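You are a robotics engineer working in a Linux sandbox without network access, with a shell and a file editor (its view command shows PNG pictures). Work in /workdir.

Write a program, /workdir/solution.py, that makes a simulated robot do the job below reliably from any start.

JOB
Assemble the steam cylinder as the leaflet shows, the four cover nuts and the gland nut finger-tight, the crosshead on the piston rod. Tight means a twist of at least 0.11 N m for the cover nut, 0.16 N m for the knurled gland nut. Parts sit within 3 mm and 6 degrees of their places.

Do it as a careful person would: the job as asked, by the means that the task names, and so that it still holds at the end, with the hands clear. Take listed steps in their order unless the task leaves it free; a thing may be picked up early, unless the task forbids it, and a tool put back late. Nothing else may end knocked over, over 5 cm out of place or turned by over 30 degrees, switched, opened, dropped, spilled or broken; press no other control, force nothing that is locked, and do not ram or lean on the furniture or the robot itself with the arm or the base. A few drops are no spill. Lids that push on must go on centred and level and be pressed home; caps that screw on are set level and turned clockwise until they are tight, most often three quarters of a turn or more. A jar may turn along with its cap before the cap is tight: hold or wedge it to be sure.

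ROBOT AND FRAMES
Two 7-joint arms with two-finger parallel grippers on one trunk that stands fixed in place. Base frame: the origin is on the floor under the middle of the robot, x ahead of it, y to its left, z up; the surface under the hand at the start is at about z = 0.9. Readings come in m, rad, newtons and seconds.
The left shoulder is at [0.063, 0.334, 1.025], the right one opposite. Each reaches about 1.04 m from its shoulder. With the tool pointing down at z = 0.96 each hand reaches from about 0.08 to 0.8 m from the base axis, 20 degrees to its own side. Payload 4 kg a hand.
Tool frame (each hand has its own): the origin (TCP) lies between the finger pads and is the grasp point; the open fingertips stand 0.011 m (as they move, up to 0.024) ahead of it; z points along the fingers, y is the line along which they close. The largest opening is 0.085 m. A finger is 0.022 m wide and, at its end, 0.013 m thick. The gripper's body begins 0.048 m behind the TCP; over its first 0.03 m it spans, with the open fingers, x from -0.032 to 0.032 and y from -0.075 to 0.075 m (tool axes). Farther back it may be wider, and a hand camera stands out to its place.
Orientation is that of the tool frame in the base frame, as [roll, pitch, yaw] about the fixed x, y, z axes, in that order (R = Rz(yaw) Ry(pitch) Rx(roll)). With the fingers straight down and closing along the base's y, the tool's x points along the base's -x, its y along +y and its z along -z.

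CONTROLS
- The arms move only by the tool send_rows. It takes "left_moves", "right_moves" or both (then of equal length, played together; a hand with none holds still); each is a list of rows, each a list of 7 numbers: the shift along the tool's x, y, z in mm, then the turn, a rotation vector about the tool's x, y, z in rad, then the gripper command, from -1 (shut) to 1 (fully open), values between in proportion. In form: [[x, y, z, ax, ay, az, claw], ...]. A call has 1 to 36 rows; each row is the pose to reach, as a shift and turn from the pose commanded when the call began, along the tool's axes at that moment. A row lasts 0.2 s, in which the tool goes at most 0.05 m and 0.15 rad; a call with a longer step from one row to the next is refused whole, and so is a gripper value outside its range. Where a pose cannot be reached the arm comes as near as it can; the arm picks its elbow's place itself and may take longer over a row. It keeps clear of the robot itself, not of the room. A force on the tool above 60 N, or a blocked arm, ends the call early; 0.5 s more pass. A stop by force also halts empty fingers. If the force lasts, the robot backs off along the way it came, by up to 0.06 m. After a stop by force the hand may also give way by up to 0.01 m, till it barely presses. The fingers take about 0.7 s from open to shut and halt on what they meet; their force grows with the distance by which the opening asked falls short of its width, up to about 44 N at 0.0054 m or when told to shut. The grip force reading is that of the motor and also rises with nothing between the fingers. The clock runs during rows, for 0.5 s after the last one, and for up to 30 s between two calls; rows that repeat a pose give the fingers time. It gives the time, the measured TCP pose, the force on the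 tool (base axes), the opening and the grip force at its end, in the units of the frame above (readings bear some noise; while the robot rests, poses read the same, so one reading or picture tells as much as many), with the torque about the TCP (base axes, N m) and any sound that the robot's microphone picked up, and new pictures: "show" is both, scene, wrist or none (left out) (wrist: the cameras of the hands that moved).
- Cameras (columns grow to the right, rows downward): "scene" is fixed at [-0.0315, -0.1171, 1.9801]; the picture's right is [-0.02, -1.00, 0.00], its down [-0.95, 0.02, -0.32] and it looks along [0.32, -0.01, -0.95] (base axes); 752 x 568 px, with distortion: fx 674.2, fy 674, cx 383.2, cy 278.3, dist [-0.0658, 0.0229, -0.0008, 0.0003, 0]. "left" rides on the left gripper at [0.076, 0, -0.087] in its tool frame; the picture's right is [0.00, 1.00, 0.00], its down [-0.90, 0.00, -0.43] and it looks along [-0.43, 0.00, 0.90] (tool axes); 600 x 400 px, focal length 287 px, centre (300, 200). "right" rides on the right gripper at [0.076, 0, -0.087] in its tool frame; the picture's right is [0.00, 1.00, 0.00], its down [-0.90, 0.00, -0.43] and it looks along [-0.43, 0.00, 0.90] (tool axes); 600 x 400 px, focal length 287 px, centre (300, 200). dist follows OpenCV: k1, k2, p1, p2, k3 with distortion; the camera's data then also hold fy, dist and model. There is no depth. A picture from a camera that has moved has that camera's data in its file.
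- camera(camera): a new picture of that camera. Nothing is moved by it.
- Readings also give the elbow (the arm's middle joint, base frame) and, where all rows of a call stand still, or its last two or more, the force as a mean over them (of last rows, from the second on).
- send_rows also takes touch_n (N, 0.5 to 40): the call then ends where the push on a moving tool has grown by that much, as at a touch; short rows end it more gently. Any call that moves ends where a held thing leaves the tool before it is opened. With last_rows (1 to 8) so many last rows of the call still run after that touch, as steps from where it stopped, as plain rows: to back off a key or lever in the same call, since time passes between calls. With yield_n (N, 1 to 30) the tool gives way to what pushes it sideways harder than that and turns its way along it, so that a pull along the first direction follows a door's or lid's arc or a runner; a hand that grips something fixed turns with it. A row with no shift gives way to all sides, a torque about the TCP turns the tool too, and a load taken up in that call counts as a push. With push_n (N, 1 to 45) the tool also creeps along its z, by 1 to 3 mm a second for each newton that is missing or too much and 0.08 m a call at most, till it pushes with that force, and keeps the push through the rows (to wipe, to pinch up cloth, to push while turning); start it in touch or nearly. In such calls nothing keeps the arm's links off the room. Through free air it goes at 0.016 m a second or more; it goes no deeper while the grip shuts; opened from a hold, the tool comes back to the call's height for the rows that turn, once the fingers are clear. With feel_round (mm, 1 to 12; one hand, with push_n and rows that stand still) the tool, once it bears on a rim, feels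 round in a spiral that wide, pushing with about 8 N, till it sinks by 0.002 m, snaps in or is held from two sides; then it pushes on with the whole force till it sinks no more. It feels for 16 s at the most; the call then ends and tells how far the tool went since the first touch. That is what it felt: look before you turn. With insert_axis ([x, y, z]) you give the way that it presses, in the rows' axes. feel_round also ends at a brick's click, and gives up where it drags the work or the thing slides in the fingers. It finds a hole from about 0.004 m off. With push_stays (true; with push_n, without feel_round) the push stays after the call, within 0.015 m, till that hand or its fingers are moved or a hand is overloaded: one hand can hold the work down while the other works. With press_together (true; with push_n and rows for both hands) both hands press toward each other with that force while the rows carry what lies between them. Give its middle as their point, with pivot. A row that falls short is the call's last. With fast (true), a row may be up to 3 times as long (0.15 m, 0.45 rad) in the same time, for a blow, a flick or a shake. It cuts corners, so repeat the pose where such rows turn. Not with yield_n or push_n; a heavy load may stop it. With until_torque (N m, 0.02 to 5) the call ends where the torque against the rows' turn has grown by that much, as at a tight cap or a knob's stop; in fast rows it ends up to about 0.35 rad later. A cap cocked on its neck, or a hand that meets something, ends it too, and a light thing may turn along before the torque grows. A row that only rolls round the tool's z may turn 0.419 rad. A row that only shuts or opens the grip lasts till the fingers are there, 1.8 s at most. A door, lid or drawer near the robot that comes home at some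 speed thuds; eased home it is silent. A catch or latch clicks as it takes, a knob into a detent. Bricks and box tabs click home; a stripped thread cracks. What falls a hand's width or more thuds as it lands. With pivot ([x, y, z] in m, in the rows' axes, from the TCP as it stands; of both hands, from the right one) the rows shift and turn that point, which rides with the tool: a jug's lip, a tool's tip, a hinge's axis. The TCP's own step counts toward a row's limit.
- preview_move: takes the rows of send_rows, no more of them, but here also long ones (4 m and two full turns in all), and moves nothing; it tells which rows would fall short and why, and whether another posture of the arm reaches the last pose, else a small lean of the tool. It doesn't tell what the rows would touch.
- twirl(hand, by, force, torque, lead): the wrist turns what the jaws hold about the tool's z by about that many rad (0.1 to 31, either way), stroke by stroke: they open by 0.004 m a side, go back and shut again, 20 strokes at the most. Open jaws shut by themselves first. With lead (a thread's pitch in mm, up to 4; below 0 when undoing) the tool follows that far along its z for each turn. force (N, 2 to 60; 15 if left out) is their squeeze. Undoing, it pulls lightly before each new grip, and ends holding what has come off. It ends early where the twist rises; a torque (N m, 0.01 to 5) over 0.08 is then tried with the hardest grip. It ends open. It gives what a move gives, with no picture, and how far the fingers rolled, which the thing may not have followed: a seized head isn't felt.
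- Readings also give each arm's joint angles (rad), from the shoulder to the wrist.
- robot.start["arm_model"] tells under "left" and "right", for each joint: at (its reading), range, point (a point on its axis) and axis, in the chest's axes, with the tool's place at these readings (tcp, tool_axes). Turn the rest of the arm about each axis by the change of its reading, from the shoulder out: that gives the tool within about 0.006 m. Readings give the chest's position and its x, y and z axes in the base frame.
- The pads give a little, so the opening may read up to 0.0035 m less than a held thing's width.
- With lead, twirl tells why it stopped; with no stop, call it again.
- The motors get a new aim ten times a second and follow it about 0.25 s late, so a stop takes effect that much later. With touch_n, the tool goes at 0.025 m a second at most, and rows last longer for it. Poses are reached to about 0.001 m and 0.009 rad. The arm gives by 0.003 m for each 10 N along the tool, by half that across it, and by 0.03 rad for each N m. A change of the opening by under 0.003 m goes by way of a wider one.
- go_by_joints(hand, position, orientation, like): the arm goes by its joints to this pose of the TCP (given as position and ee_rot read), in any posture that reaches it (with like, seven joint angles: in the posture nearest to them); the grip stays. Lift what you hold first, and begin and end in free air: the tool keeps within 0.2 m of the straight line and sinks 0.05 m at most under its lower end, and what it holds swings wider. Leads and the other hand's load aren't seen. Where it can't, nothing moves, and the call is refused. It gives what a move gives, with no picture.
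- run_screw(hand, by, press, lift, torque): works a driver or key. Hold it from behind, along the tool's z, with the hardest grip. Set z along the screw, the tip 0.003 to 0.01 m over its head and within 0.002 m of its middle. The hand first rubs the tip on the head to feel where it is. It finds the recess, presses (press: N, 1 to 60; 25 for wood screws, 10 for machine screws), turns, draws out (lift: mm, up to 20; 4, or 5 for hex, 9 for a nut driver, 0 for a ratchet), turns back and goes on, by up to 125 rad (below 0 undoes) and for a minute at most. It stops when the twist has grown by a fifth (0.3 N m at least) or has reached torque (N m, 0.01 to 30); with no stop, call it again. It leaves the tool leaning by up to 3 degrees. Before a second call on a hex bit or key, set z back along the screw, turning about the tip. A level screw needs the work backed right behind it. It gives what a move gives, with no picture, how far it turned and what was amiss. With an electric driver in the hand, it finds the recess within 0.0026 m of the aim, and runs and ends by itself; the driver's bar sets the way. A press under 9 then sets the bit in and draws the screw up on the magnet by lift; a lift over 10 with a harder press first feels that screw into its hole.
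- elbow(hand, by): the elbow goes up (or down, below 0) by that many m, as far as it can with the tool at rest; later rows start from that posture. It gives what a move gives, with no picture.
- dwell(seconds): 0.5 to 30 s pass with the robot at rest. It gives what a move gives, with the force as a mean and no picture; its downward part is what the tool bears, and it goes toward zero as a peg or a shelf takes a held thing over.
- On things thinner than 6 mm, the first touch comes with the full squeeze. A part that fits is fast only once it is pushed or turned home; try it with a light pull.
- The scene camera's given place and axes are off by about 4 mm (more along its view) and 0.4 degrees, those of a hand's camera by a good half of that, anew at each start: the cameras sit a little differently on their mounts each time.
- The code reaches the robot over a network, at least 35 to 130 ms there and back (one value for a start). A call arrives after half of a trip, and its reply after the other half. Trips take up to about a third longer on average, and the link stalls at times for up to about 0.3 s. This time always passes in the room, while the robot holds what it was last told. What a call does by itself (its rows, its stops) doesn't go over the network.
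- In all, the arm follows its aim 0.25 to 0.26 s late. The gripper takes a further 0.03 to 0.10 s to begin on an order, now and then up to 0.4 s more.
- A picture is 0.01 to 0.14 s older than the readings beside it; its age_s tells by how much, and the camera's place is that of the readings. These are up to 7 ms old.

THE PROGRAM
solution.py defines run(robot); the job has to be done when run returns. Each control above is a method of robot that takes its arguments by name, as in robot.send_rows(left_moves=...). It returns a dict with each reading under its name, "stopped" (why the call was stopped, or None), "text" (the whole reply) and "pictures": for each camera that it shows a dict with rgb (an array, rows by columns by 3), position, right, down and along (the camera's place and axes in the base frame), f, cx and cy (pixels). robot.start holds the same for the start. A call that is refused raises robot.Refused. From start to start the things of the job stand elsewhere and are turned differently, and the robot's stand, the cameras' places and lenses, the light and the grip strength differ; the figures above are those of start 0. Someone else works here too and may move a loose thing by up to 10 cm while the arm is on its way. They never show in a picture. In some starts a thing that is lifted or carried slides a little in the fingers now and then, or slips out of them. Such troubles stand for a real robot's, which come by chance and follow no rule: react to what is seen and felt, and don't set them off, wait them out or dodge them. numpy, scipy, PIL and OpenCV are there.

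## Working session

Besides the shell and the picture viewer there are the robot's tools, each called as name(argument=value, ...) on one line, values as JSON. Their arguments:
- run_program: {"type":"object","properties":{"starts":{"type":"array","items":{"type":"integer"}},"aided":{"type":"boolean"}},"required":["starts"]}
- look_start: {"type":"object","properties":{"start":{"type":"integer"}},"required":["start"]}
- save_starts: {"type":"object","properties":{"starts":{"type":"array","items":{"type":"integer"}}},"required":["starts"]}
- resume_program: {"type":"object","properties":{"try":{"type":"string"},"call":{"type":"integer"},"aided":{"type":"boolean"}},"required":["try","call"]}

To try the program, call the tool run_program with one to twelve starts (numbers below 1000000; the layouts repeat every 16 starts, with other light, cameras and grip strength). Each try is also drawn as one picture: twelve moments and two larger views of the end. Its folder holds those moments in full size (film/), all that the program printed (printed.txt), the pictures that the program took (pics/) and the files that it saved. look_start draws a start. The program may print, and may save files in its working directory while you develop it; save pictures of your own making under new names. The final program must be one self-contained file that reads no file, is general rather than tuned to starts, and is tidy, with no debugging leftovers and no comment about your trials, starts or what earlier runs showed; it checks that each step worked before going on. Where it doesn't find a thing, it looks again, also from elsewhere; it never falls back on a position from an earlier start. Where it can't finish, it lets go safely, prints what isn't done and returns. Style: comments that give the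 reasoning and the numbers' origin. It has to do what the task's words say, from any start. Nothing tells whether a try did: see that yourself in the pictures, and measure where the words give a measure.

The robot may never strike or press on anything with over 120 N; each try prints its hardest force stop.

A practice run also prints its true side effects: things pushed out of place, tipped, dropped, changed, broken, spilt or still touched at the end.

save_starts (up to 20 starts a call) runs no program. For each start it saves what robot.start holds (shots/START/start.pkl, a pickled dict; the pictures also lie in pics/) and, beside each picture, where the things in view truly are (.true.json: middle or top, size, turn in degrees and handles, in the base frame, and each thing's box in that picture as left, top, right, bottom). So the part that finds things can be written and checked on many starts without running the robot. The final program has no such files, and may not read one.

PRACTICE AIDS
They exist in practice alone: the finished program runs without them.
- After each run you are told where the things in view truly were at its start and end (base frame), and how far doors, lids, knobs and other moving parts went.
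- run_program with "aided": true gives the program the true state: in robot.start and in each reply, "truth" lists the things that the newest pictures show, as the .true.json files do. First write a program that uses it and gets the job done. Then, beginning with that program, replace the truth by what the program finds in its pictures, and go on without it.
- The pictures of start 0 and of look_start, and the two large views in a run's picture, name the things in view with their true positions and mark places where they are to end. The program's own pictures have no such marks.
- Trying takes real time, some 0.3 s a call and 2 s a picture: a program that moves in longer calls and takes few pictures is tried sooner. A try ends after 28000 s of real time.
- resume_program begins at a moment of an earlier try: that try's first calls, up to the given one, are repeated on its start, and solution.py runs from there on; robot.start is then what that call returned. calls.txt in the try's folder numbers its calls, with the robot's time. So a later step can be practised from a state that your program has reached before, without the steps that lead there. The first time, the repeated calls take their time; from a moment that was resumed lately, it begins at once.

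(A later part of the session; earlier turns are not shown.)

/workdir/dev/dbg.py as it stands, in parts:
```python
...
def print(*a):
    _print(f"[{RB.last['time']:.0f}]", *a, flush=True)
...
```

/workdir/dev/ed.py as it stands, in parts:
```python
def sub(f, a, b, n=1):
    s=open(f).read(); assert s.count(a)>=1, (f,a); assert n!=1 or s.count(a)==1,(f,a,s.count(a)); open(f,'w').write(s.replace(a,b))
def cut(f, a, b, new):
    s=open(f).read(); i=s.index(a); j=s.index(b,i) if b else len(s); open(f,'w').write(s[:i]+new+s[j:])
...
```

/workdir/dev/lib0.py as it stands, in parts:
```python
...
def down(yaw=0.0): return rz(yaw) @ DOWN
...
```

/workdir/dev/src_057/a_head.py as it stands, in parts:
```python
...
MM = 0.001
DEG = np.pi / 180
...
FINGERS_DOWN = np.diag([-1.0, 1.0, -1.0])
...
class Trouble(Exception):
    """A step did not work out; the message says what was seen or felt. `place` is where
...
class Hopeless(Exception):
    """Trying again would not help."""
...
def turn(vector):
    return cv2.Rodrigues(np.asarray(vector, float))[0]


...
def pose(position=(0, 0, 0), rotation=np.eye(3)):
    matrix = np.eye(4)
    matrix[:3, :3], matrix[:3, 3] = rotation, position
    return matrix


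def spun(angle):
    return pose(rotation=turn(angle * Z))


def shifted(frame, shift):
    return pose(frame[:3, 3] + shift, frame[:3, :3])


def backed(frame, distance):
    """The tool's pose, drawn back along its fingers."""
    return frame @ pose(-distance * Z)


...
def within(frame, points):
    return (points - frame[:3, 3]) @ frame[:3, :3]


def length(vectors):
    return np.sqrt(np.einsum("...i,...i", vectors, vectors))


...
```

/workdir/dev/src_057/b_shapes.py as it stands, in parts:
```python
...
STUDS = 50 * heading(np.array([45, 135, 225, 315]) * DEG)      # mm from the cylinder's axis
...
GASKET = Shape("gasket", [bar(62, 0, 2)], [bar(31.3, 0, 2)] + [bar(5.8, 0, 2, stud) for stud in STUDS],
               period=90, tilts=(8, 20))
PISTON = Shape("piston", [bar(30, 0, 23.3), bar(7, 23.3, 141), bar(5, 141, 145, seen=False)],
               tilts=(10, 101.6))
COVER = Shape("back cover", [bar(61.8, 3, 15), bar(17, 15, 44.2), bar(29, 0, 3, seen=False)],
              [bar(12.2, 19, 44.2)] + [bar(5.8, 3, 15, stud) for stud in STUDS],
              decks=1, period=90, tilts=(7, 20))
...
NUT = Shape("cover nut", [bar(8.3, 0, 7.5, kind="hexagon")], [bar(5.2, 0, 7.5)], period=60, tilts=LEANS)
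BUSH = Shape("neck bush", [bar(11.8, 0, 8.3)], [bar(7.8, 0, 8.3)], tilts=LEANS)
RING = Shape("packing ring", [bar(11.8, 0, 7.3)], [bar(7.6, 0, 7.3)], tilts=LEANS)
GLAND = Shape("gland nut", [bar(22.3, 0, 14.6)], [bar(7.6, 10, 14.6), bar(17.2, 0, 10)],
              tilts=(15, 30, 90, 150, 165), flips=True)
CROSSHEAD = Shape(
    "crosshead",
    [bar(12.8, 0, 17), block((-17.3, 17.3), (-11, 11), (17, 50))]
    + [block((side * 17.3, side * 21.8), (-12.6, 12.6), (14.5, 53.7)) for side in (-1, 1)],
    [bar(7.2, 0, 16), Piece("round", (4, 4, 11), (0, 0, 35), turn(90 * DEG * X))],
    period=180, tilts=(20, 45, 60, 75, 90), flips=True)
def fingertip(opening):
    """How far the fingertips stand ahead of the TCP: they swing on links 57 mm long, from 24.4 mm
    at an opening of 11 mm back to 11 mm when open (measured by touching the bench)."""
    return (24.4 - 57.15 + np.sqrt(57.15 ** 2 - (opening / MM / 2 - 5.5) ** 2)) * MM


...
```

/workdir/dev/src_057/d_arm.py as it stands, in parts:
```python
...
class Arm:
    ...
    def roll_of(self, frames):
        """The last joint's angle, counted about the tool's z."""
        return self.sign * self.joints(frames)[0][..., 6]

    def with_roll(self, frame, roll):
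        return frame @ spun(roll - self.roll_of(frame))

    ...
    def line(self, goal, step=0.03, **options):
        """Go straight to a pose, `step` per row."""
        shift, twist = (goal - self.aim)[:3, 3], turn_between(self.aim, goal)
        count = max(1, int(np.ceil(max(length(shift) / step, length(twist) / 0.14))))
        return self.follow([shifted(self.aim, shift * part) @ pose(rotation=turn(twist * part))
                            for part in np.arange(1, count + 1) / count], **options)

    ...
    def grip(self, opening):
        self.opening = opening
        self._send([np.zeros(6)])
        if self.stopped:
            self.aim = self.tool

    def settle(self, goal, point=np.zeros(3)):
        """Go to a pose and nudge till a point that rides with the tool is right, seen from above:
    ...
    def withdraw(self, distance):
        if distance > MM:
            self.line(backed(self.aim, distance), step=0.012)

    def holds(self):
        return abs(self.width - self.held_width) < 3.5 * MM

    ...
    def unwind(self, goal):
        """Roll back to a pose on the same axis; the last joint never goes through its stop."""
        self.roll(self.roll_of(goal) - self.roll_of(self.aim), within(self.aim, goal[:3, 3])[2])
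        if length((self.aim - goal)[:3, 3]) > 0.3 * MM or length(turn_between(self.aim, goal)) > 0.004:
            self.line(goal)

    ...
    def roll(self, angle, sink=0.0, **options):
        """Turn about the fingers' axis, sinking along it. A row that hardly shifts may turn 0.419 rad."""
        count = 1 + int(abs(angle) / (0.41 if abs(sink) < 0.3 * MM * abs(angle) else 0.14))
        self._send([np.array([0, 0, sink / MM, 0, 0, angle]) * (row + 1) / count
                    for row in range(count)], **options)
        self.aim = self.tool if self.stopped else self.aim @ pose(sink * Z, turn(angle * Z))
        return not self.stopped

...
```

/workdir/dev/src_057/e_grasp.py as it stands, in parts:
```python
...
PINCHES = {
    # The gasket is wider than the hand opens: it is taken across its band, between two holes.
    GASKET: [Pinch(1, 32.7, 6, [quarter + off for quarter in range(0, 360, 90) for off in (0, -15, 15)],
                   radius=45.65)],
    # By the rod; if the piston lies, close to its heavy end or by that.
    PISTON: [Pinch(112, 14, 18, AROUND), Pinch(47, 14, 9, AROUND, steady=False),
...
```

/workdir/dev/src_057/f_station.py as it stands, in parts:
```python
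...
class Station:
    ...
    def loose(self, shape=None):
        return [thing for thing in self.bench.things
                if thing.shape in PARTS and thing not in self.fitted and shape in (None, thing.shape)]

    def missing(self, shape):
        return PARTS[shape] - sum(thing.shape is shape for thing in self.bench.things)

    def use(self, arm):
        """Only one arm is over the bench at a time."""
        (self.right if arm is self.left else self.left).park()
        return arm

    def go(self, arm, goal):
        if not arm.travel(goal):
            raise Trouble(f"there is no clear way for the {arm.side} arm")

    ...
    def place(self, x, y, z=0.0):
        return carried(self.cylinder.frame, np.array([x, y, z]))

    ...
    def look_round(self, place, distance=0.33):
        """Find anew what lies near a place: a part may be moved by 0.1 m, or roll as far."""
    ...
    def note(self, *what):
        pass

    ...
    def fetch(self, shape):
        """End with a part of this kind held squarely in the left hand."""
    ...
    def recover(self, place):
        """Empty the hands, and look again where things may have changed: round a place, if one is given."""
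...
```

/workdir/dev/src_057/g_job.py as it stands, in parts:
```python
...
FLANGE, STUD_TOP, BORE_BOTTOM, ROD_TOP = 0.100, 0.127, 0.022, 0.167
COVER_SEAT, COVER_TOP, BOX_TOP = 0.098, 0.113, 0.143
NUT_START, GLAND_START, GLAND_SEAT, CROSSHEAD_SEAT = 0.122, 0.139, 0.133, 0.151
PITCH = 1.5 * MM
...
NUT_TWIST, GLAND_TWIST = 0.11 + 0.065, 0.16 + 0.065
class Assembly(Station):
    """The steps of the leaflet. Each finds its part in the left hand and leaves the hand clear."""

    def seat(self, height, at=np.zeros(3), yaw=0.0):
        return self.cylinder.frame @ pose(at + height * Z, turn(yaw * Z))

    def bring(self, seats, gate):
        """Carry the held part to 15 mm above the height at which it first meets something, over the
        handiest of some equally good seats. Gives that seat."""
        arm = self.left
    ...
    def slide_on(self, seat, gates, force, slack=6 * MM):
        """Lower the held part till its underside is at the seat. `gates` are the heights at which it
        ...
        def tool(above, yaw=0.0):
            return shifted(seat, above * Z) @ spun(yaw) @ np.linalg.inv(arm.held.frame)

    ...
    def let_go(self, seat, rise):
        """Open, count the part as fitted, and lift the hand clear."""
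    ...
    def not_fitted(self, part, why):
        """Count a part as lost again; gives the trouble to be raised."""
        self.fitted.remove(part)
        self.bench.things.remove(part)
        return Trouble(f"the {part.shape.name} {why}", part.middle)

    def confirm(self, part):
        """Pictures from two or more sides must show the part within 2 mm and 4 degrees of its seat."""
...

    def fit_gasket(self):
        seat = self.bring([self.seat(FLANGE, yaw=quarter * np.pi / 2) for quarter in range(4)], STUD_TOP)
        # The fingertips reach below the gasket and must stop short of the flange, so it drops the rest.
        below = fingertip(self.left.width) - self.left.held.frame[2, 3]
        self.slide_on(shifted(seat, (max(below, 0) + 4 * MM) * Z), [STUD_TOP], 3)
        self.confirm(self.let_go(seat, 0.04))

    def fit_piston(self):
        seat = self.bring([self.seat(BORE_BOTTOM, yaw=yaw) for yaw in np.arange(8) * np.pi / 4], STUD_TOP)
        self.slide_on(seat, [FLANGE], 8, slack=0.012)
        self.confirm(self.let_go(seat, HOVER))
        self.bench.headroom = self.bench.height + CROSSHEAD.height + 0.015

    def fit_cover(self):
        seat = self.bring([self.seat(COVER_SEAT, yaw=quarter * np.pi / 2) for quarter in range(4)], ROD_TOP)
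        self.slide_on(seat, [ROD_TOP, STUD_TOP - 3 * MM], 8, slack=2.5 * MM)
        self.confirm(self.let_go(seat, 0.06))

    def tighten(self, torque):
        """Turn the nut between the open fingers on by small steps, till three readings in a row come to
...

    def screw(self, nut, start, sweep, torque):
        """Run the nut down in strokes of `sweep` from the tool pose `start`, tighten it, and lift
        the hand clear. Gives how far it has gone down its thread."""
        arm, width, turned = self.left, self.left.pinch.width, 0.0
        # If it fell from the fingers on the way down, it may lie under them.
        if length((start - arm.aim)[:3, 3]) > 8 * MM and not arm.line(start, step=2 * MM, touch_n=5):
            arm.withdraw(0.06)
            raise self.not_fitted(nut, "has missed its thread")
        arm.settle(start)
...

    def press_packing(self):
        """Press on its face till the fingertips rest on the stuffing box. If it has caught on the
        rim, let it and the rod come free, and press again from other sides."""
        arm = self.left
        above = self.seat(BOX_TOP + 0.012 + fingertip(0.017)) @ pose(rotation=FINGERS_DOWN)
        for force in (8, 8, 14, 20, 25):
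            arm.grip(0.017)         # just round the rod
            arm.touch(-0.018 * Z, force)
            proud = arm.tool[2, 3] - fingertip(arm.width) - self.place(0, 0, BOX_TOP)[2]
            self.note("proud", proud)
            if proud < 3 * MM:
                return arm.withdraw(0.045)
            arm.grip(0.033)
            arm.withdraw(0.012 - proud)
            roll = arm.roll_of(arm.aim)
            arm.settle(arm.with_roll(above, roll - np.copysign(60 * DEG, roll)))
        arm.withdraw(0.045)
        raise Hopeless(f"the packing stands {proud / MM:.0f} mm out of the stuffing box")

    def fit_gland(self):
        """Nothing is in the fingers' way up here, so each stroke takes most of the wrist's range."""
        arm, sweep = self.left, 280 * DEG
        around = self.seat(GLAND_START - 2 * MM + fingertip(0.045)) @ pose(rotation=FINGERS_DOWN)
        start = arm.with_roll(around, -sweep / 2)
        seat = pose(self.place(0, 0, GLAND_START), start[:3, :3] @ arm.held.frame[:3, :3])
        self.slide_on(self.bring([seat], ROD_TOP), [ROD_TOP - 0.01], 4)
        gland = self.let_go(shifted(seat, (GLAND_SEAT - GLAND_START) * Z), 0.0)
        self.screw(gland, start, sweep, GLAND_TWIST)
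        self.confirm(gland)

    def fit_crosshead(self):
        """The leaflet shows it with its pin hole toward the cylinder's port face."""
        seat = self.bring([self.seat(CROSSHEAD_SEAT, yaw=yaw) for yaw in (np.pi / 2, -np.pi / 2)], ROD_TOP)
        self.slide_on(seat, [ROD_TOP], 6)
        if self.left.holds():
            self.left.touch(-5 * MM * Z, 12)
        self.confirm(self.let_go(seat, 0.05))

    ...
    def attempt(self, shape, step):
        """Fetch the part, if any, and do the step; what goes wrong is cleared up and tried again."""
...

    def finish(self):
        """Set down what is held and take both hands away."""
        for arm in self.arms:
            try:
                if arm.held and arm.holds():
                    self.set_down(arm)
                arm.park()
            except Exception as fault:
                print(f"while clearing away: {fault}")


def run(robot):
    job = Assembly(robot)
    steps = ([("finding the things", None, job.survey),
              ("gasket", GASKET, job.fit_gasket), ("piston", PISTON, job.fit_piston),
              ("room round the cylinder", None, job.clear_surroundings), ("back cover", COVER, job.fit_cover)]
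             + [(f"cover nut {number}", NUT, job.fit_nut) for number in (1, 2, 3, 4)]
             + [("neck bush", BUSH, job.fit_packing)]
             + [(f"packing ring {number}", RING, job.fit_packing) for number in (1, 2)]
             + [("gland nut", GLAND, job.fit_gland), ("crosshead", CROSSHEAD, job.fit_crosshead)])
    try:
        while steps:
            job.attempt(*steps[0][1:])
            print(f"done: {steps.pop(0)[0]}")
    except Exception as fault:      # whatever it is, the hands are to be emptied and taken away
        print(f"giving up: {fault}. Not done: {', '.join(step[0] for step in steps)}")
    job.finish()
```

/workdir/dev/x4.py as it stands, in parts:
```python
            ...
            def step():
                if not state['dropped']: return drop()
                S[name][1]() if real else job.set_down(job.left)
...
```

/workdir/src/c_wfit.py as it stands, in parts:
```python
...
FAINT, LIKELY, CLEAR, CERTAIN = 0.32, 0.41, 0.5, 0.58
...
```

```bash
cd /workdir; cat dev/dbg.py | head -90; grep -n "NUT" src/b_shapes.py src/e_grasp.py | head -20; ls runs/056_start406; grep -n "stroke" runs/056_start406/log.txt | head -30
```

```text
# ================= development only
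import pickle, time, traceback, resource
def wrapped(angle, period=2 * np.pi):
    return (angle + period / 2) % period - period / 2
def yaw_of(frame):
    return np.arctan2(frame[1, 0], frame[0, 0])
_print = print
def print(*a):
    _print(f"[{RB.last['time']:.0f}]", *a, flush=True)
np.set_printoptions(precision=1, suppress=True, linewidth=250)
TN = {'piston with rod':PISTON,'copper gasket':GASKET,'back cover':COVER,'neck bush':BUSH,'packing ring':RING,'crosshead':CROSSHEAD,'cover nut':NUT,'knurled gland nut':GLAND}
LOG = None
def log(*a):
    LOG.write(f"[{RB.last['time']:.0f}] " + ' '.join(f'{x:.2f}' if isinstance(x, float) else str(x) for x in a) + '\n'); LOG.flush()
class Rb:
    def __init__(s, robot):
        s.r, s.start, s.Refused, s.last, s.truth, s.n, s.pic = robot, robot.start, robot.Refused, robot.start, [], 0, 0
    def __getattr__(s, n):
        def f(**k):
            r = getattr(s.r, n)(**k); s.n += 1
            if n == 'camera':
                s.truth = r.get('truth') or []; s.pic += 1
            else:
                s.last = r
                snd = [l for l in r['text'].split('\n') if 'sound' in l.lower() or 'heard' in l.lower()]
                if snd: log('   SOUND', s.n, snd)
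                if r['stopped'] or n not in ('send_rows', 'dwell', 'elbow'):
                    h = 'left' if 'left_moves' in k or k.get('hand') == 'left' else 'right'
                    log('   call', s.n, n, h, {a: b for a, b in k.items() if not a.endswith('moves') and n == 'send_rows'}, (r['stopped'] or '').replace('stopped in ', '').replace('(left hand): ', '').split(';')[0].replace('the force on the tool changed by as much as was asked', 'TOUCH')[:60], 'F', np.array(r[h + '_force']), 'at', np.array(r[h + '_position']) / MM)
            return r
        return f
def truth_of(thing):
    T = [t for t in RB.truth if TN.get(t['name']) is thing.shape]
    if not T: return 'truth -'
    t = min(T, key=lambda t: length(thing.middle - t['centre']))
    return f"true-est {(t['centre'] - thing.middle) / MM} tilt {t['tilt']} dyaw {wrapped(t['yaw'] - yaw_of(thing.frame) / DEG, thing.shape.period / DEG) if thing.shape.period else 0:.0f} z {t['foot_top_z'][0]}"
def wrap(cls, name, after=None, before=None):
    old = getattr(cls, name)
    def new(self, *a, **k):
        if before: before(self, *a, **k)
        r = old(self, *a, **k)
        if after: after(self, r, *a, **k)
        return r
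    setattr(cls, name, new)
def rel(job, thing): return f"{thing.shape.name.split()[-1]}{((thing.middle - job.cylinder.frame[:3, 3]) / MM).round().astype(int).tolist()}{'T%.0f' % (lean_of(thing.frame) / DEG) if lean_of(thing.frame) > .05 else ''} {thing.score:.2f}"
def note(job, what, *a):
    arm = job.left
    if what == 'grip':
        seen, view = a; h = np.linalg.inv(view.tool) @ seen.frame
        log('grip', seen.shape.name, float(seen.score), 'pic', RB.pic, 'd', (h - arm.held.frame)[:3, 3] / MM, 'turn', turn_between(pose(rotation=arm.held.frame[:3, :3].T), pose(rotation=h[:3, :3].T)) / -DEG, truth_of(seen), 'w', arm.width / MM)
    elif what == 'seated':
        seen, part = a; log('seated', part.shape.name, float(seen.score), (seen.middle - part.middle) / MM, float(lean_of(seen.frame) / DEG), truth_of(part))
    elif what == 'slide': log('slide gate', a[0] / MM, 'gap', a[1] / MM, 'F', np.array(RB.last["left_force"]))
    elif what == 'measure': log('measure', a[0].shape.name, float(a[0].score), (a[0].middle - a[1].middle) / MM)
    elif what == 'drag':
        p, ar, tool, way = a; log('drag', rel(job, p), ar.side, 'z', tool[:3, 2] * 100, 'x', tool[:3, 0] * 100, 'way', way / MM, 'cpu', time.process_time())
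    elif what == 'proud':
        if a[0] > .003: arm.look()
        log('proud', a[0] / MM, [(t['name'], t['centre'], t['tilt']) for t in RB.truth if a[0] > .003 and t['centre'][2] > 1.0 and t['name'] in ('neck bush', 'packing ring')])
    else: log(what, *[round(x, 3) if isinstance(x, float) else x for x in a], 'tq', float(arm.torque[2]), 'F', np.array(RB.last["left_force"]), 'w', arm.width / MM, 'g', RB.last['left_grip_force'], 'roll', float(arm.roll_of(arm.tool)))
Station.note = note
wrap(Station, 'sight', lambda j, r, arm, p: log('sight', rel(j, p), 'pic', RB.pic, 'moved', r / MM, truth_of(p)))
def stock_log(j, r, views, middle, half):
    T = {(t['name'], tuple(t['centre'])): t for v in views for t in getattr(v, 'truth', []) if t['name'] in TN}.values()
    known = [p for p in j.bench.things if p.shape.name in [s.name for s in PARTS]]
    def match(p, t): return TN[t['name']].name == p.shape.name and length(p.middle - t['centre']) < (.005 if p.shape.reach < .05 else .015)
    old = getattr(j, 'old', [])
    log('stock', RB.pic, ' '.join(rel(j, p) for p in j.loose() if not any(length(p.middle - o) < .002 for o in old)), 'missing', [s.name for s in PARTS if j.missing(s)],
        'UNSEEN', [(t['name'], ((t['centre'] - j.cylinder.frame[:3, 3]) / MM).round().astype(int).tolist(), t['tilt']) for t in T if not any(match(p, t) for p in known)],
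        'GHOST', [rel(j, p) for p in j.loose() if (np.abs(p.middle - middle)[:2] < half).all() and not any(match(p, t) for t in T)])
    j.old = [p.middle for p in j.loose()]
wrap(Station, 'take_stock', stock_log)
wrap(Station, 'find_fixtures', lambda j, r: log('fixtures', j.cylinder.score, j.leaflet.score, 'pics', RB.pic))
wrap(Station, 'survey', lambda j, r: log('survey', j.cylinder.frame[:3, 3] / MM, yaw_of(j.cylinder.frame) / DEG, rel(j, j.leaflet), [rel(j, t) for t in j.bench.things if t.shape is BOARD], 'cpu', time.process_time(), 'MB', resource.getrusage(0).ru_maxrss // 1024))
wrap(Station, 'take', lambda j, r, p, g: log('took', r, g.arm.width / MM), lambda j, p, g: log('take', rel(j, p), g.arm.side, 'cost', float(g.cost), 'lean', float(180 - lean_of(g.tool) / DEG), 'cpu', time.process_time()))
wrap(Station, 'set_down', lambda j, r, arm: log('set down', rel(j, r)))
_trouble = Trouble.__init__
def _t(s, m, place=None):
    _trouble(s, m, place); log('TROUBLE', m, 'pic', RB.pic, 'call', RB.n)
Trouble.__init__ = _t
import os
_attempt = Assembly.attempt
def attempt(self, *a):
    try: return _attempt(self, *a)
    except Hopeless: raise
    except Exception:
        _print(traceback.format_exc()); raise
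Assembly.attempt = attempt
src/b_shapes.py:170:NUT = Shape("cover nut", [bar(8.3, 0, 7.5, kind="hexagon")], [bar(5.2, 0, 7.5)], period=60, tilts=LEANS)
src/e_grasp.py:29:    NUT: [Pinch(4, 17, 2.7, (0, 60, 120)), Pinch(4, 19.6, 2.7, AROUND, steady=False)],
calls.txt
film
film.png
log.txt
pics
printed.txt
solution.py
stock47.pkl
47:[307] stroke 0 True tq 0.04 F [ 2.4 -0.4 -0.2] w 16.70 g 7.70 roll -0.20
48:[314] stroke 1 True tq -0.02 F [ 3.4 -0.3  0.6] w 16.70 g 7.50 roll -0.21
49:[321] stroke 2 True tq -0.03 F [ 2.7 -0.7  2.4] w 17.00 g 7.10 roll -0.20
50:[328] stroke 3 True tq 0.01 F [ 2.7 -1.6  1.5] w 16.80 g 6.70 roll -0.20
51:[335] stroke 4 True tq -0.02 F [ 2.7 -3.2  0.9] w 16.80 g 35.50 roll -0.21
52:[342] stroke 5 True tq 0.01 F [ 1.3 -1.2 -0.4] w 17.10 g 35.00 roll -0.21
53:[349] stroke 6 True tq 0.03 F [ 2.2 -1.9 -0.8] w 16.60 g 34.40 roll -0.19
54:[356] stroke 7 True tq 0.02 F [ 4.3 -2.1 -0.5] w 16.60 g 34.60 roll -0.20
55:[363] stroke 8 True tq -0.02 F [ 2.6 -3.  -0.1] w 17.10 g 34.50 roll -0.19
56:[370] stroke 9 True tq 0.02 F [ 4.5 -2.8  0. ] w 16.70 g 34.50 roll -0.19
57:[377] stroke 10 True tq 0.01 F [ 1.8 -1.  -0.2] w 16.90 g 34.00 roll -0.20
58:[384] stroke 11 True tq 0.05 F [ 2.1 -2.8  0.9] w 16.60 g 34.60 roll -0.19
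59:[391] stroke 12 True tq 0.02 F [ 1.1 -1.7  0.7] w 17.30 g 34.80 roll -0.19
60:[398] stroke 13 True tq 0.00 F [ 2.6 -1.8 -0.5] w 16.80 g 34.30 roll -0.19
61:[404] stroke 14 True tq 0.07 F [ 2.  -2.6  0.9] w 16.80 g 35.00 roll -0.20
62:[411] stroke 15 True tq 0.01 F [ 2.4 -2.4 -0.8] w 16.60 g 35.40 roll -0.20
63:[418] stroke 16 True tq 0.00 F [ 1.6 -2.5 -0.6] w 16.70 g 34.70 roll -0.20
64:[425] stroke 17 True tq 0.06 F [ 2.6 -2.8 -0.2] w 16.70 g 34.70 roll -0.20
66:[430] stroke 18 False tq -0.21 F [0.4 0.7 1. ] w 17.30 g 34.20 roll -2.09
89:[535] stroke 0 True tq 0.01 F [ 1.9 -1.6  0.9] w 17.00 g 8.20 roll -0.47
90:[543] stroke 1 True tq -0.02 F [-0.8 -0.1  2.8] w 17.10 g 7.50 roll -0.48
91:[550] stroke 2 True tq 0.01 F [-2.5 -2.3 -0.6] w 16.70 g 7.10 roll -0.47
92:[557] stroke 3 True tq 0.00 F [-1.3 -0.9  1.5] w 16.80 g 6.80 roll -0.49
93:[563] stroke 4 True tq -0.01 F [-3.6 -0.7 -0.2] w 16.80 g 34.60 roll -0.48
94:[571] stroke 5 True tq -0.05 F [-1.4 -0.6  0.1] w 16.80 g 34.90 roll -0.47
95:[578] stroke 6 True tq 0.00 F [-3.1  0.4 -1. ] w 16.80 g 35.00 roll -0.47
96:[585] stroke 7 True tq 0.00 F [-5.5  0.8  0.3] w 16.50 g 34.30 roll -0.48
97:[592] stroke 8 True tq 0.04 F [-5.3 -0.7  0.2] w 17.00 g 34.70 roll -0.47
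98:[600] stroke 9 True tq 0.02 F [-2.1 -0.8  0.3] w 16.80 g 35.00 roll -0.47
99:[607] stroke 10 True tq 0.03 F [-0.9  0.3  1.4] w 16.70 g 34.30 roll -0.48
```

```bash
cd /workdir; cat runs/*/log.txt | grep " stroke " | python3 -c "
import sys,re,numpy as np
W=[];G=[];F=[]
for l in sys.stdin:
    m=re.search(r'stroke (\d+) (\w+).* w ([\d.]+) g ([\d.]+)',l)
    if m: W.append(float(m[3]));G.append(float(m[4]));F.append(m[2]=='True')
W=np.array(W);G=np.array(G);F=np.array(F)
n=W<25
print(n.sum(),W[n].mean(),W[n].std(),np.sort(W[n])[:10],np.sort(W[n])[-30:])
print((~n).sum(),W[~n].mean(),W[~n].std(),W[~n].min(),W[~n].max())
print(np.sort(W[n&~F])[-20:])
"; cat runs/*/log.txt | grep " tight 0" | python3 -c "
import sys,re,numpy as np
W=[float(re.search(r' w ([\d.]+) g',l)[1]) for l in sys.stdin]
W=np.array(W);print(len(W),np.sort(W[W<25])[-20:],np.sort(W[W<25])[:5])"; grep -l "not taken" runs/*/printed.txt; sed -n 1,45p src/e_grasp.py
```

```text
3965 16.85081967213115 0.29504945876696986 [16.3 16.3 16.3 16.3 16.3 16.4 16.4 16.4 16.4 16.4] [18.5 18.5 18.7 18.8 18.8 18.8 18.8 18.9 18.9 18.9 18.9 18.9 19.  19.
 19.  19.1 19.2 19.2 19.3 19.3 19.4 19.5 19.5 19.5 19.5 19.6 19.6 19.6
 19.6 19.7]
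270 44.754814814814814 0.19840792939594876 44.1 45.2
[18.4 18.4 18.5 18.5 18.5 18.5 18.7 18.8 18.8 18.8 18.8 18.9 18.9 18.9
 18.9 18.9 19.  19.  19.2 19.2]
288 [18.5 18.6 18.6 18.6 18.6 18.6 18.6 18.7 18.7 18.8 18.8 18.8 18.9 19.
 19.  19.1 19.2 19.2 19.3 19.4] [16.5 16.5 16.5 16.6 16.6]
runs/057_start707/printed.txt
# ------------------------------------------------------------------------------------- grasps

HOVER = 0.07            # the hand looks at a part from this far back before it takes it
STEEPEST = 52 * DEG     # the most that the fingers are leaned
CROSSING = 0.25         # how far a hand goes past the robot's middle, well short of the parked arm


class Pinch:
    """Two faces `width` apart by which a part can be held. Their middle is `height` above its
    underside and `radius` off its axis, toward one of the `bearings` along which the fingers close.
    The fingertips reach `bite` past it. Given in mm and degrees."""

    def __init__(self, height, width, bite, bearings, radius=0, steady=True):
        self.height, self.width, self.bite, self.radius = np.array([height, width, bite, radius]) * MM
        self.bearings = np.array(bearings) * DEG
        self.steady = steady                    # good enough to fit the part with
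        self.opening = self.width + 9 * MM      # on the way in


AROUND = range(0, 180, 15)
PINCHES = {
    # The gasket is wider than the hand opens: it is taken across its band, between two holes.
    GASKET: [Pinch(1, 32.7, 6, [quarter + off for quarter in range(0, 360, 90) for off in (0, -15, 15)],
                   radius=45.65)],
    # By the rod; if the piston lies, close to its heavy end or by that.
    PISTON: [Pinch(112, 14, 18, AROUND), Pinch(47, 14, 9, AROUND, steady=False),
             Pinch(12, 60, 7, AROUND, steady=False)],
    COVER: [Pinch(32, 34, 14, AROUND)],         # by the stuffing box
    NUT: [Pinch(4, 17, 2.7, (0, 60, 120)), Pinch(4, 19.6, 2.7, AROUND, steady=False)],
    BUSH: [Pinch(4, 24, 2.7, AROUND)],
    RING: [Pinch(4, 24, 2.7, AROUND)],
    GLAND: [Pinch(7.5, 45, 3, AROUND)],
    # Fingers that come aslant meet the crosshead's slippers, which are wider than its body.
    CROSSHEAD: [Pinch(38, 22, 10, [90]), Pinch(38, 44, 10, [0]), Pinch(34, 25.2, 10, [90], steady=False),
                Pinch(7, 25.6, 8, AROUND, steady=False)],
}


class Grasp:
    """A tool pose at which an arm takes a part. A `square` one leaves the part level and well
    inside the left hand, ready to be fitted; any other only serves to move it somewhere better.
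    With one that `stands`, the hand can lean far enough to set the part upright."""

    def __init__(self, arm, pinch, tool, square, stands, cost):
        self.arm, self.pinch, self.tool = arm, pinch, tool
```

```bash
cd /workdir; cat src/c_wfit.py; cat dev/ed.py; cat dev/build.sh; sed -n 90,140p dev/dbg.py
```

```text
# ----------------------------------------------------------------------- fitting to pictures

# How far a thing may be from where it is expected: x, y, z (m) and the turns about them (rad).
RESTING = np.array([5 * MM, 5 * MM, 0.1 * MM, 0.001, 0.001, 0.3])
LEANING = np.array([5 * MM, 5 * MM, 2 * MM, 0.3, 0.3, 0.3])
CAUGHT = np.array([5 * MM, 5 * MM, 5 * MM, 0.3, 0.3, 0.3])
# A score is the share of a model's edges that the pictures bear out. The thing itself mostly scores
# 0.5 to 0.9; knots and pegs stay under 0.4. A faint fit will do just where the thing is expected.
FAINT, LIKELY, CLEAR, CERTAIN = 0.32, 0.41, 0.5, 0.58


def support(shape, normals, sure):
    """The score in one view, from how sure each edge point is (rows) in each of some fits (columns).
    It is taken across the direction in which it is least, so that a straight edge of something else
    counts for nothing. Fixtures and the piston, which may show in part, are scored by all edges alike."""
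    if shape.half.max() > 0.07:
        return sure.mean(-2, np.float32)
    weights = (heading(np.arange(6) * 30 * DEG)[:, :2] @ np.swapaxes(normals, -1, -2)) ** 2
    weights /= weights.sum(-1, keepdims=True) + 0.01
    return (weights.astype(np.float32) @ sure.astype(np.float32)).min(-2)


def upright(shape, step):
    """The ways in which a shape may stand, about `step` (rad) apart."""
    return np.array([turn(yaw * Z) @ turn(flip * np.pi * X) for flip in range(1 + shape.flips)
                     for yaw in np.arange(0, max(shape.period, step) - 1e-6, step)])


def leaning(shape, fineness):
    """The ways in which it may lean or lie, on a face or a corner; toward more sides the longer it is."""
    bearings = fineness * max(6, int(shape.half[2] / (3 * MM)))
    yaws = np.linspace(0, shape.period, 2 if shape.reach < 0.05 else 8, endpoint=False)
    return np.array([turn(heading(bearing) * tilt) @ turn((bearing + yaw) * Z)
                     for tilt in shape.tilts for yaw in np.unique(yaws)
                     for bearing in np.arange(bearings) * 2 * np.pi / bearings])


def tumbled(shape, step):
    """All the ways in which it may be turned, about `step` (rad) apart."""
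    def round_to(end, step):
        return np.linspace(0, end, max(1, int(np.ceil(end / step))), endpoint=False)

    most = np.pi / 2 * (1 + shape.flips)
    return np.array([turn(heading(bearing) * tilt) @ turn(yaw * Z) for tilt in [*round_to(most, step), most]
                     for bearing in round_to(2 * np.pi, step / (np.sin(tilt) + 1e-6))
                     for yaw in round_to(shape.period, step)])


def rough_scores(shape, rotations, places, views, bench, slack):
    """How well the shape, resting on each place in each attitude, fits the edges in the views.
    The places lie close together, so that one outline serves for them all."""
    lift = shape.depth(rotations)[:, None] * Z
    total, weight = np.zeros((2, len(rotations), len(places)), np.float32)
    for view in views:
        shown = np.arange(len(places))
        if shape.reach < 0.1:               # a large thing may show in part though its middle does not
            tops = places + 1.5 * lift.mean(0)
            shown = np.flatnonzero(view.shows(tops))
            if len(shown):
                _, cells, cell = np.unique(np.round(tops[shown] / 0.012) @ (1, 1e3, 1e6), True, True)
                shown = shown[~bench.hides(tops[shown[cells]], view.eye)[cell]]
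        if not len(shown):
            continue
        middle, camera = places[shown].mean(0) + lift, view.camera
        sights = np.einsum("ai,aij->aj", unit(view.eye - middle), rotations)
        outlines = np.array([shape.rough_outline(sight) for sight in sights])
        points, tangents = np.einsum("aij,akmj->kami", rotations, outlines)
        normals = view.edge_normals(points + middle[:, None], tangents)[1]
        bins = np.round(np.arctan2(normals[..., 1], normals[..., 0]) / np.pi * EDGE_BINS) % EDGE_BINS
        offsets = ((points + lift[:, None]) @ camera[:3, :3]).astype(np.float32)[:, :, None]
        anchors = within(camera, places[shown]).astype(np.float32)
        x, y, z = (offsets[..., axis] + anchors[:, axis].copy() for axis in range(3))
        scale = np.float32(view.focal) / np.maximum(z, 0.05)
        (rows, columns), sharpness = view.free.shape, view.sharpness(middle[0])
        pixels = (np.clip(y * scale + np.float32(rows / 2), 0, rows - 1).astype(np.int32) * columns
                  + np.clip(x * scale + np.float32(columns / 2), 0, columns - 1).astype(np.int32))
        evidence = view.evidence(2 ** np.searchsorted([1.5, 3, 6], slack * np.sqrt(sharpness) / MM))
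        total[:, shown] += sharpness / 255 * support(
            shape, normals, evidence.take(pixels + bins.astype(np.int32)[..., None] * rows * columns))
        share = view.free.take(pixels).mean(1, np.float32)
        weight[:, shown] += sharpness * (share if shape.reach > 0.1 else np.sqrt(share))
    return total / (weight + 0.15)          # what is hardly seen at all scores low


def peaks(shape, rotations, places, views, bench, step):
    """Of places that lie `step` apart, those where the shape fits best, in that order."""
    scores = np.zeros(len(places))
    tiles = np.floor(places / 0.11) @ (1, 1e3, 0)
    for tile in (tiles == tile for tile in np.unique(tiles)):
        for some in np.array_split(rotations, 1 + len(rotations) * tile.sum() // 100000):   # to save memory
            scores[tile] = np.maximum(scores[tile], rough_scores(
                shape, some, places[tile], views, bench, 0.6 * step).max(0))
    while scores.max(initial=0) > 0.05:
        place = places[scores.argmax()]
        scores[length(places - place) < min(shape.reach, 0.03)] = 0
        yield place


def refine(thing, views, bench, leeway, slack=2 * MM, axes=np.eye(3)):
    """The thing, moved until its edges lie on those in the views, with its score.
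    `leeway` counts along and about `axes`; edges are looked for up to about `slack` away."""
    body = carried(thing.frame, thing.shape.skin[::7])
    shares = {view: view.shows(body).mean() for view in views}
    sights = []
    for view in sorted(views, key=lambda view: -view.sharpness(thing.middle) * shares[view])[:6]:
        if shares[view] > 0:
            points, tangents = thing.shape.outline(within(thing.frame, view.eye))
            shown = view.shows(carried(thing.frame, points))
            shown[shown] = ~bench.hides(carried(thing.frame, points[shown]), view.eye, but=[thing])
            if shown.mean() > 0.15:
                sights.append((view, points[shown], tangents[shown],
                               view.sharpness(thing.middle) * shown.mean()))
    thing, moved = Thing(thing.shape, thing.frame), np.zeros(6)
    for reach in (slack, slack, (slack + MM) / 3, 0.0, 0.0):
        normal, right, total = np.diag(leeway ** -2.0), -moved / leeway ** 2, 0.0
        for view, points, tangents, worth in sights:
            points = carried(thing.frame, points)
            pixels, normals = view.edge_normals(points, tangents @ thing.frame[:3, :3].T)
            scale = view.focal / within(view.camera, points)[:, 2].mean()
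            offsets, sure = view.nearest_edges(pixels, normals, max(1, int(np.ceil(reach * scale))))
            pull = ((view.project(points + MM * axes.T[:, None]) - pixels) * normals).sum(-1).T / MM
            slopes = np.c_[pull, np.cross((points - thing.middle) @ axes, pull)]
            normal += slopes.T * sure @ slopes
            right += slopes.T * sure @ offsets
            total += worth * support(thing.shape, normals, sure[:, None])[0]
        change = np.linalg.solve(normal, right)
        moved += change
        rotation = turn(axes @ change[3:]) @ thing.frame[:3, :3]
        thing.frame = pose(thing.middle + axes @ change[:3] - rotation @ thing.shape.middle, rotation)
    thing.shown = sum(sight[3] for sight in sights)
    thing.score = total / (thing.shown + 0.15)
    return thing


def fit(shape, rotations, places, views, bench, leeway, slack=2 * MM):
    """The shape on the best of these close places, in the best of these attitudes, refined."""
    scores = np.vstack([rough_scores(shape, some, places, views, bench, 0.6 * slack)
                        for some in np.array_split(rotations, 1 + len(rotations) * len(places) // 100000)])
    attitude, place = np.unravel_index(scores.argmax(), scores.shape)
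    rotation = rotations[attitude]
    frame = pose(places[place] + shape.depth(rotation) * Z - rotation @ shape.middle, rotation)
    return refine(Thing(shape, frame), views, bench, leeway, slack)


def fit_near(shape, place, half, views, bench):
    """The best fit within `half` of a place: standing, or else leaning if that is clearly better."""
    places = place + lattice(spread(half, max(MM, half / 8)), spread(half, max(MM, half / 8)), 0)
    thing = fit(shape, upright(shape, min(10 * DEG, 6 * MM / shape.reach)), places, views, bench, RESTING)
    if thing.score > CERTAIN or not len(shape.tilts):
        return thing
    half = max(half, min(shape.reach / 2, 0.02))
    levels = np.unique(bench.ground(place + lattice(*[spread(shape.reach, shape.reach)] * 2, 0))[:, 2])
    levels = levels[np.abs(levels - place[2]) < 0.02]       # it may lean from a lower level on to a higher
    places = place * (1, 1, 0) + lattice(spread(half, half / 5), spread(half, half / 5), levels)
    tipped = fit(shape, leaning(shape, 2), places, views, bench, LEANING)
    return tipped if tipped.score > thing.score + 0.05 else thing


def fits_aloft(shape, tower, step, views, bench):
    """Fits of a shape that has fallen on the top of `tower` and may be caught there in any way."""
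    half, angle = 0.06 + 0.6 * shape.reach, 1.5 * step / shape.half.max()
    places = lattice(spread(half, step), spread(half, step), np.arange(0.1 - 1.1 * shape.reach, 0.16, step))
    places = carried(tower.frame, places[length(places[:, :2]) < half])
    gaps = bench.distance(places)
    places = places[(gaps > -shape.half[0] / 2) & (gaps < min(0.7 * shape.reach, 0.02))]
    rims = np.vstack([points for piece in shape.solids for points, _ in piece.edges])
    coarse, fine, things = tumbled(shape, angle), tumbled(shape, angle / 2), []
    for place in itertools.islice(peaks(shape, coarse, places, views, bench, step), 30):
        axis = coarse[rough_scores(shape, coarse, place[None], views, bench, 0.6 * step).argmax(), :, 2]
        thing = fit(shape, fine[fine[:, :, 2] @ axis > np.cos(angle)],
                    place + lattice(*[spread(step, step / 2)] * 3), views, bench, CAUGHT, step / 2)
        things.append(refine(thing, views, bench, CAUGHT))
        # Studs and holes lend edges to any fit up here; and one that lies in a fitted part is that part.
        things[-1].score -= 0.1 + (np.mean(bench.distance(carried(things[-1].frame, rims)) < MM) > 0.6)
    return sorted(things, key=lambda thing: -thing.score)


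def face_tones(part, views, bench):
    """How much brighter and redder (as in View) than the wood a flat ring's face is; NaN if it is hidden.
    Taken against the wood, this does not depend on a camera's colour cast or on the light."""
    radius = (part.shape.solids[0].half[0] + part.shape.holes[0].half[0]) / 2
    face = carried(part.frame, radius * heading(np.arange(12) * 30 * DEG) + part.shape.height * Z)
    tones = np.concatenate([(view.sample(view.project(face)[None]) - view.lens.wood)[
        0, view.shows(face) & ~bench.hides(face, view.eye, [part]), :2] for view in views])
    return np.median(tones, 0) if len(tones) else np.full(2, np.nan)


def is_copper(part, views, bench):
    """The steel flange is shaped like the gasket, but measures -0.7 in redness against copper's 0.55."""
    return face_tones(part, views, bench)[1] > 0.1


def by_colour(part, views, bench):
    """The part's shape: the bronze bush and a black packing ring differ in little but colour. Glare makes
    the bronze paler but brighter; weighed thus, it measures -0.4 to 0.4 and the packing -2 to -0.7."""
    if part.shape not in (BUSH, RING):
        return part.shape
    bronze = face_tones(part, views, bench) @ (0.6, 1)
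    return part.shape if np.isnan(bronze) else BUSH if bronze > -0.54 else RING


def searches(shape, middle, half, views, bench, tower):
    """Series of fits, the most promising first: of the shape standing, then leaning, then aloft."""
    step = np.clip(shape.reach / 6, 2 * MM, 6 * MM)
    for rotations, step in ((upright(shape, 30 * DEG), step), (leaning(shape, 1), 1.7 * step)):
        places = bench.vacant(middle, half, step)
        if shape is GASKET:                 # it may lie on the rails of its stand, which it hides
            places = np.vstack([places, places + STAND.height * Z])
        if len(rotations):
            yield (fit_near(shape, place, step, views, bench)
                   for place in peaks(shape, rotations, places, views, bench, step))
    if tower:
        yield fits_aloft(shape, tower, step, views, bench)


def find(shape, count, middle, half, views, bench, least=LIKELY, tower=None):
    """Look for up to `count` things of a shape within `half` (x, y) of a place, and on top of a `tower`;
    add them to the bench. A search for packing rings also turns up the neck bush."""
    def distinct(things):
        kept = []
        for thing in sorted(things, key=lambda thing: -thing.score):
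            if all(other.distance(thing.middle) > 4.5 * MM for other in kept):
                kept.append(thing)
        return kept[:count]

    found = []
    for thing in itertools.chain.from_iterable(itertools.islice(fits, 3 + 3 * count) for fits in
                                               searches(shape, middle, half, views, bench, tower)):
        thing.score -= bench.doubt(thing.middle)
        if thing.score > least and (shape is not GASKET or is_copper(thing, views, bench)):
            found = distinct(found + [thing])
        if len(found) == count and found[-1].score > max(CERTAIN - LIKELY + least, least):
            break
    for thing in found:
        thing.shape = by_colour(thing, views, bench)
    bench.things += found
    return found


def sub(f, a, b, n=1):
    s=open(f).read(); assert s.count(a)>=1, (f,a); assert n!=1 or s.count(a)==1,(f,a,s.count(a)); open(f,'w').write(s.replace(a,b))
def cut(f, a, b, new):
    s=open(f).read(); i=s.index(a); j=s.index(b,i) if b else len(s); open(f,'w').write(s[:i]+new+s[j:])
A,B,C,W,D,E,F,G=['/workdir/src/'+f+'.py' for f in 'a_head b_shapes c_view c_wfit d_arm e_grasp f_station g_job'.split()]
#!/bin/bash
cd /workdir
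if [ "$1" = clean ]; then python3 dev/clean.py; else cat src/*.py dev/dbg.py > solution.py; fi; for f in "${@:2}"; do cat $f >> solution.py; done
python3 -m py_compile solution.py && wc -l solution.py; python3 -m pyflakes solution.py 2>/dev/null | head
Assembly.attempt = attempt
START = int(os.getcwd().rsplit('start', 1)[-1]) if 'start' in os.getcwd() else -1
_look = Arm.look
def look(self):
    pic = self.robot.camera(camera=self.side)['pictures'][self.side]
    v = View(pic, self.lens, self.width); v.n, v.side, v.truth = RB.pic, self.side, RB.truth
    v.raw = dict(pic, rgb=cv2.imencode('.png', pic['rgb'])[1]); return v
Arm.look = look
def dump(j, views, *a):
    if j.fitted or getattr(j, 'dumps', 0):
        pickle.dump(dict(things=[(t.shape.name, t.frame, t in j.fitted) for t in j.bench.things], args=a, lens={x.side: (x.lens.mount, x.lens.error) for x in j.arms},
                     views=[(v.raw, v.side, v.opening, v.n, v.truth) for v in views]), open(f'stock{RB.pic}.pkl', 'wb'))
    j.dumps = 1
wrap(Station, 'take_stock', None, dump)
_run = run
def run(robot):
    global RB, LOG
    RB, LOG = Rb(robot), open('log.txt', 'w')
    try:
        _run(RB)
    finally:
        log('end cpu', time.process_time(), 'MB', resource.getrusage(0).ru_maxrss // 1024, 'pics', RB.pic, 'calls', RB.n)
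```

```bash
cd /workdir; python3 - <<'E'
exec(open('dev/ed.py').read())
sub(G,'"""The steps of the leaflet. Each finds its part in the left hand and leaves the hand clear."""','"""The steps of the leaflet. Each fetches its part with the left hand and leaves the hand clear."""')
sub(G,'''    def fit_gasket(self):
''','''    def fit_gasket(self):
        self.fetch(GASKET)
''')
sub(G,'''    def fit_piston(self):
''','''    def fit_piston(self):
        self.fetch(PISTON)
''')
sub(G,'''    def fit_cover(self):
''','''    def fit_cover(self):
        self.fetch(COVER)
''')
cut(G,'    def screw(self','    def press_packing','''    def screw(self, nut, seat, start, sweep, torque):
        """Run the nut down to the point `seat` in strokes of `sweep` from the tool pose `start`, tighten it,
        and lift the hand clear. If it took fewer turns than its thread has, it must be seen to be down."""
        arm, width, turned, misses = self.left, PINCHES[nut.shape][0].width, 0.0, 0
        turns = (nut.middle - nut.shape.middle - seat)[2] / PITCH
        # If it fell from the fingers on the way down, it may lie under them.
        if length((start - arm.aim)[:3, 3]) > 8 * MM and not arm.line(start, step=2 * MM, touch_n=5):
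            arm.withdraw(0.06)
            raise self.not_fitted(nut, "has missed its thread")
        arm.settle(start)
        for _ in range(int(10 * 2 * np.pi / sweep)):        # the longest thread has six turns
            # A light grip for the first turn, which lets the nut find its thread.
            arm.grip(width - 2.5 * MM if turned < 2 * np.pi else 0.0)
            if not width - 1.5 * MM < arm.width < width + 3.5 * MM:
                self.note("miss", _, *within(start, arm.tool[:3, 3]) / MM)
                misses += 1
                if misses > 3:
                    break
                # The pads may have slid off its low faces; the fingertips can spare 1.5 mm of their room.
                arm.grip(width + 8 * MM)
                start = backed(start, -0.5 * MM)
                arm.settle(start)
                continue
            # A stop takes effect late, and the hand then swings back: this only finds the seat.
            free = arm.roll(sweep, PITCH * sweep / (2 * np.pi), until_torque=0.15)
            self.note("stroke", _, free, *within(start, arm.tool[:3, 3]) / MM)
            angle = arm.roll_of(arm.aim) - arm.roll_of(start)
            turned += angle
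            arm.grip(width + 8 * MM)
            if not free:
                arm.unwind(start @ spun(angle % (60 * DEG)))        # back by whole faces of a hexagon
                tight = self.tighten(torque)
                arm.grip(width + 8 * MM)
                if tight:
                    nut.frame = pose(seat, arm.aim[:3, :3] @ FINGERS_DOWN @ turn(np.pi / 2 * Z))
                    arm.withdraw(0.06)
                    if turned / (2 * np.pi) < turns - 1:
                        self.confirm(nut)
                    return
            arm.unwind(start)
        arm.grip(width + 8 * MM)
        arm.withdraw(0.06)
        raise self.not_fitted(nut, "has not come tight")

    def begun(self, shape, top, start):
        """A nut that counts as loose but is seen a turn or more below the `top` of its thread cannot be
        lifted off again. Gives it, with the open hand brought above `start`; None if there is none such."""
        for nut in self.loose(shape):
            off = nut.middle - shape.middle - top
            if length(off[:2]) < 3 * MM and off[2] < -PITCH:
                self.use(self.left).opening = PINCHES[shape][0].opening
                self.go(self.left, backed(start, 0.06))
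                self.fitted.append(nut)
                return nut
        return None

    def fit_nut(self):
        """The nuts go on crosswise. The knuckles would meet the piston rod if the fingers closed
        toward it, so each stroke runs from 60 degrees before the tangent to 60 degrees past it."""
        arm = self.left
        stud = STUDS[[0, 2, 1, 3][sum(part.shape is NUT for part in self.fitted)]] * MM
        bearing, sweep = np.arctan2(stud[1], stud[0]), 120 * DEG
        starts = [self.seat(COVER_TOP + 3 * MM + fingertip(0.017), stud, bearing + side + sweep / 2)
                  @ pose(rotation=FINGERS_DOWN) for side in (0, np.pi)]
        start = min(starts, key=lambda start: abs(arm.roll_of(start @ spun(sweep / 2))))
        top = self.place(*stud[:2], NUT_START)
        nut = self.begun(NUT, top, start)
        if nut is None:
            self.fetch(NUT)
            seat = self.bring([pose(top, start[:3, :3] @ arm.held.frame[:3, :3])], STUD_TOP)
            self.slide_on(seat, [STUD_TOP], 3, slack=2.5 * MM)
            nut = self.let_go(seat, 0.0)
        self.screw(nut, self.place(*stud[:2], COVER_TOP), start, sweep, NUT_TWIST)

    def fit_packing(self, shape):
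        """A bush or ring is taken down the rod to the stuffing box, let fall in, and pressed flush."""
        arm = self.left
        self.fetch(shape)
        seat = self.bring([self.seat(BOX_TOP, yaw=yaw) for yaw in np.arange(8) * np.pi / 4], ROD_TOP)
        self.slide_on(seat, [ROD_TOP], 3)
        dropped = not arm.holds()
        part = self.let_go(shifted(seat, -0.01 * Z), 0.012)
        if dropped:                 # it has gone down the rod, unless it is to be found elsewhere
            self.bench.things.remove(part)
            known = self.loose()
            for search in (lambda: self.look_round(part.middle), self.look_everywhere):
                search()
                if not self.missing(shape) and any(
                        new not in known and new.score > CLEAR for new in self.loose(shape)):
                    self.fitted.remove(part)
                    raise Trouble(f"the {shape.name} has fallen beside the rod")
            self.bench.things.append(part)
        else:
            self.press_packing()

''')
cut(G,'        start = arm.with_roll(around, -sweep / 2)','    def fit_crosshead','''        start, top = arm.with_roll(around, -sweep / 2), self.place(0, 0, GLAND_START)
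        gland = self.begun(GLAND, top, start)
        if gland is None:
            self.fetch(GLAND)
            seat = self.bring([pose(top, start[:3, :3] @ arm.held.frame[:3, :3])], ROD_TOP)
            self.slide_on(seat, [ROD_TOP - 0.01], 4)
            gland = self.let_go(seat, 0.0)
        self.screw(gland, self.place(0, 0, GLAND_SEAT), start, sweep, GLAND_TWIST)

''')
sub(G,'''toward the cylinder's port face."""
''','''toward the cylinder's port face."""
        self.fetch(CROSSHEAD)
''')
cut(G,'    def attempt(self','    def finish','''    def attempt(self, step, *shape):
        """Do the step; what goes wrong is cleared up and tried again."""
        trouble = None
        for self.tries in range(8):
            try:
                if trouble:
                    self.recover(trouble.place)
                return step(*shape)
            except Trouble as new:
                trouble = new
                print(f"trying again: {trouble}")
        raise Hopeless(str(trouble))

''')
cut(G,'    steps = ([','    try:\n        while steps','''    steps = ([("finding the things", job.survey), ("gasket", job.fit_gasket), ("piston", job.fit_piston),
              ("room round the cylinder", job.clear_surroundings), ("back cover", job.fit_cover)]
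             + [(f"cover nut {number}", job.fit_nut) for number in (1, 2, 3, 4)]
             + [("neck bush", job.fit_packing, BUSH)]
             + [(f"packing ring {number}", job.fit_packing, RING) for number in (1, 2)]
             + [("gland nut", job.fit_gland), ("crosshead", job.fit_crosshead)])
''')
E
grep -n "middle" src/b_shapes.py | head; cat dev/clean.py; grep -h "stroke" runs/056*/log.txt | grep "w 4" | grep False | cut -c1-60; grep -h "seated knurled" runs/056*/log.txt
```

```text
76:    """Solid pieces less holes. The origin is the middle of the underside, z is up."""
91:        self.middle = (corners.min(0) + corners.max(0)) / 2
92:        self.half = corners.max(0) - self.middle
93:        self.reach = length(corners - self.middle).max()
95:        self.rights = 0.65 * np.arctan2(solids[0].half[0], self.middle[2])
117:            points, tangents = self.outline(self.middle + 0.3 * unit(np.array(key, float)))
119:            self._outlines[key] = np.stack([points[keep] - self.middle, tangents[keep]])
123:        """How far the middle is above the lowest point, for each way of being turned."""
124:        return -((self.skin - self.middle) @ np.asarray(rotations)[..., 2, :].T).min(0)
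159:# The gasket lies on two rails, 68 mm long, and may be up to 14 mm off their middle.
import glob,re,ast
s=''.join(open(f).read() for f in sorted(glob.glob('/workdir/src/*.py')))
s=s.replace("    def note(self, *what):\n        pass\n\n","")
s=re.sub(r'(?m)^ *self\.note\(.*\)\n','',s)
assert 'note(' not in s
open('/workdir/solution.py','w').write(s)
t=ast.parse(s)
defs=[n.name for n in ast.walk(t) if isinstance(n,(ast.FunctionDef,ast.ClassDef))]
for n in t.body:
    if isinstance(n,ast.Assign):
        defs+=[x.id for tg in n.targets for x in ast.walk(tg) if isinstance(x,ast.Name)]
code=re.sub(r'#.*','',s)
print('unused:',[d for d in defs if len(re.findall(r'\b'+d+r'\b',code))<2])
attrs={n.attr for n in ast.walk(t) if isinstance(n,ast.Attribute) and isinstance(n.ctx,ast.Store)}
loads={n.attr for n in ast.walk(t) if isinstance(n,ast.Attribute) and isinstance(n.ctx,ast.Load)}
print('attrs never read:',attrs-loads)
for f in ast.walk(t):
    if isinstance(f,ast.FunctionDef):
        st={n.id for n in ast.walk(f) if isinstance(n,ast.Name) and isinstance(n.ctx,ast.Store)}|{a.arg for a in f.args.args}
        ld={n.id for n in ast.walk(f) if isinstance(n,ast.Name) and isinstance(n.ctx,ast.Load)}
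        u=st-ld-{'_','self'}
        if u: print('unused in',f.name,u)
L=s.split('\n'); print(len(L),'lines; >110:',sum(len(l)>110 for l in L),'>100:',sum(len(l)>100 for l in L))
for i,l in enumerate(L):
    if len(l)>110: print(i+1,len(l),l)
[1311] stroke 5 False tq -0.29 F [0.3 2.7 0.2] w 44.50 g 30.
[1370] stroke 5 False tq -0.27 F [ 0.4  1.1 -0.1] w 44.70 g 
[1418] stroke 5 False tq -0.17 F [ 0.1  0.2 -0.4] w 44.80 g 
[1423] stroke 5 False tq -0.27 F [-0.4  1.6  0.9] w 44.50 g 
[1444] stroke 5 False tq -0.20 F [ 0.  -1.1  0.1] w 44.80 g 
[1236] stroke 5 False tq -0.19 F [ 0.6 -1.6 -0.3] w 44.90 g 
[1252] stroke 5 False tq -0.16 F [-0.6  3.1  0.1] w 44.90 g 
[1617] stroke 5 False tq -0.26 F [ 0.1  1.3 -0.7] w 44.90 g 
```

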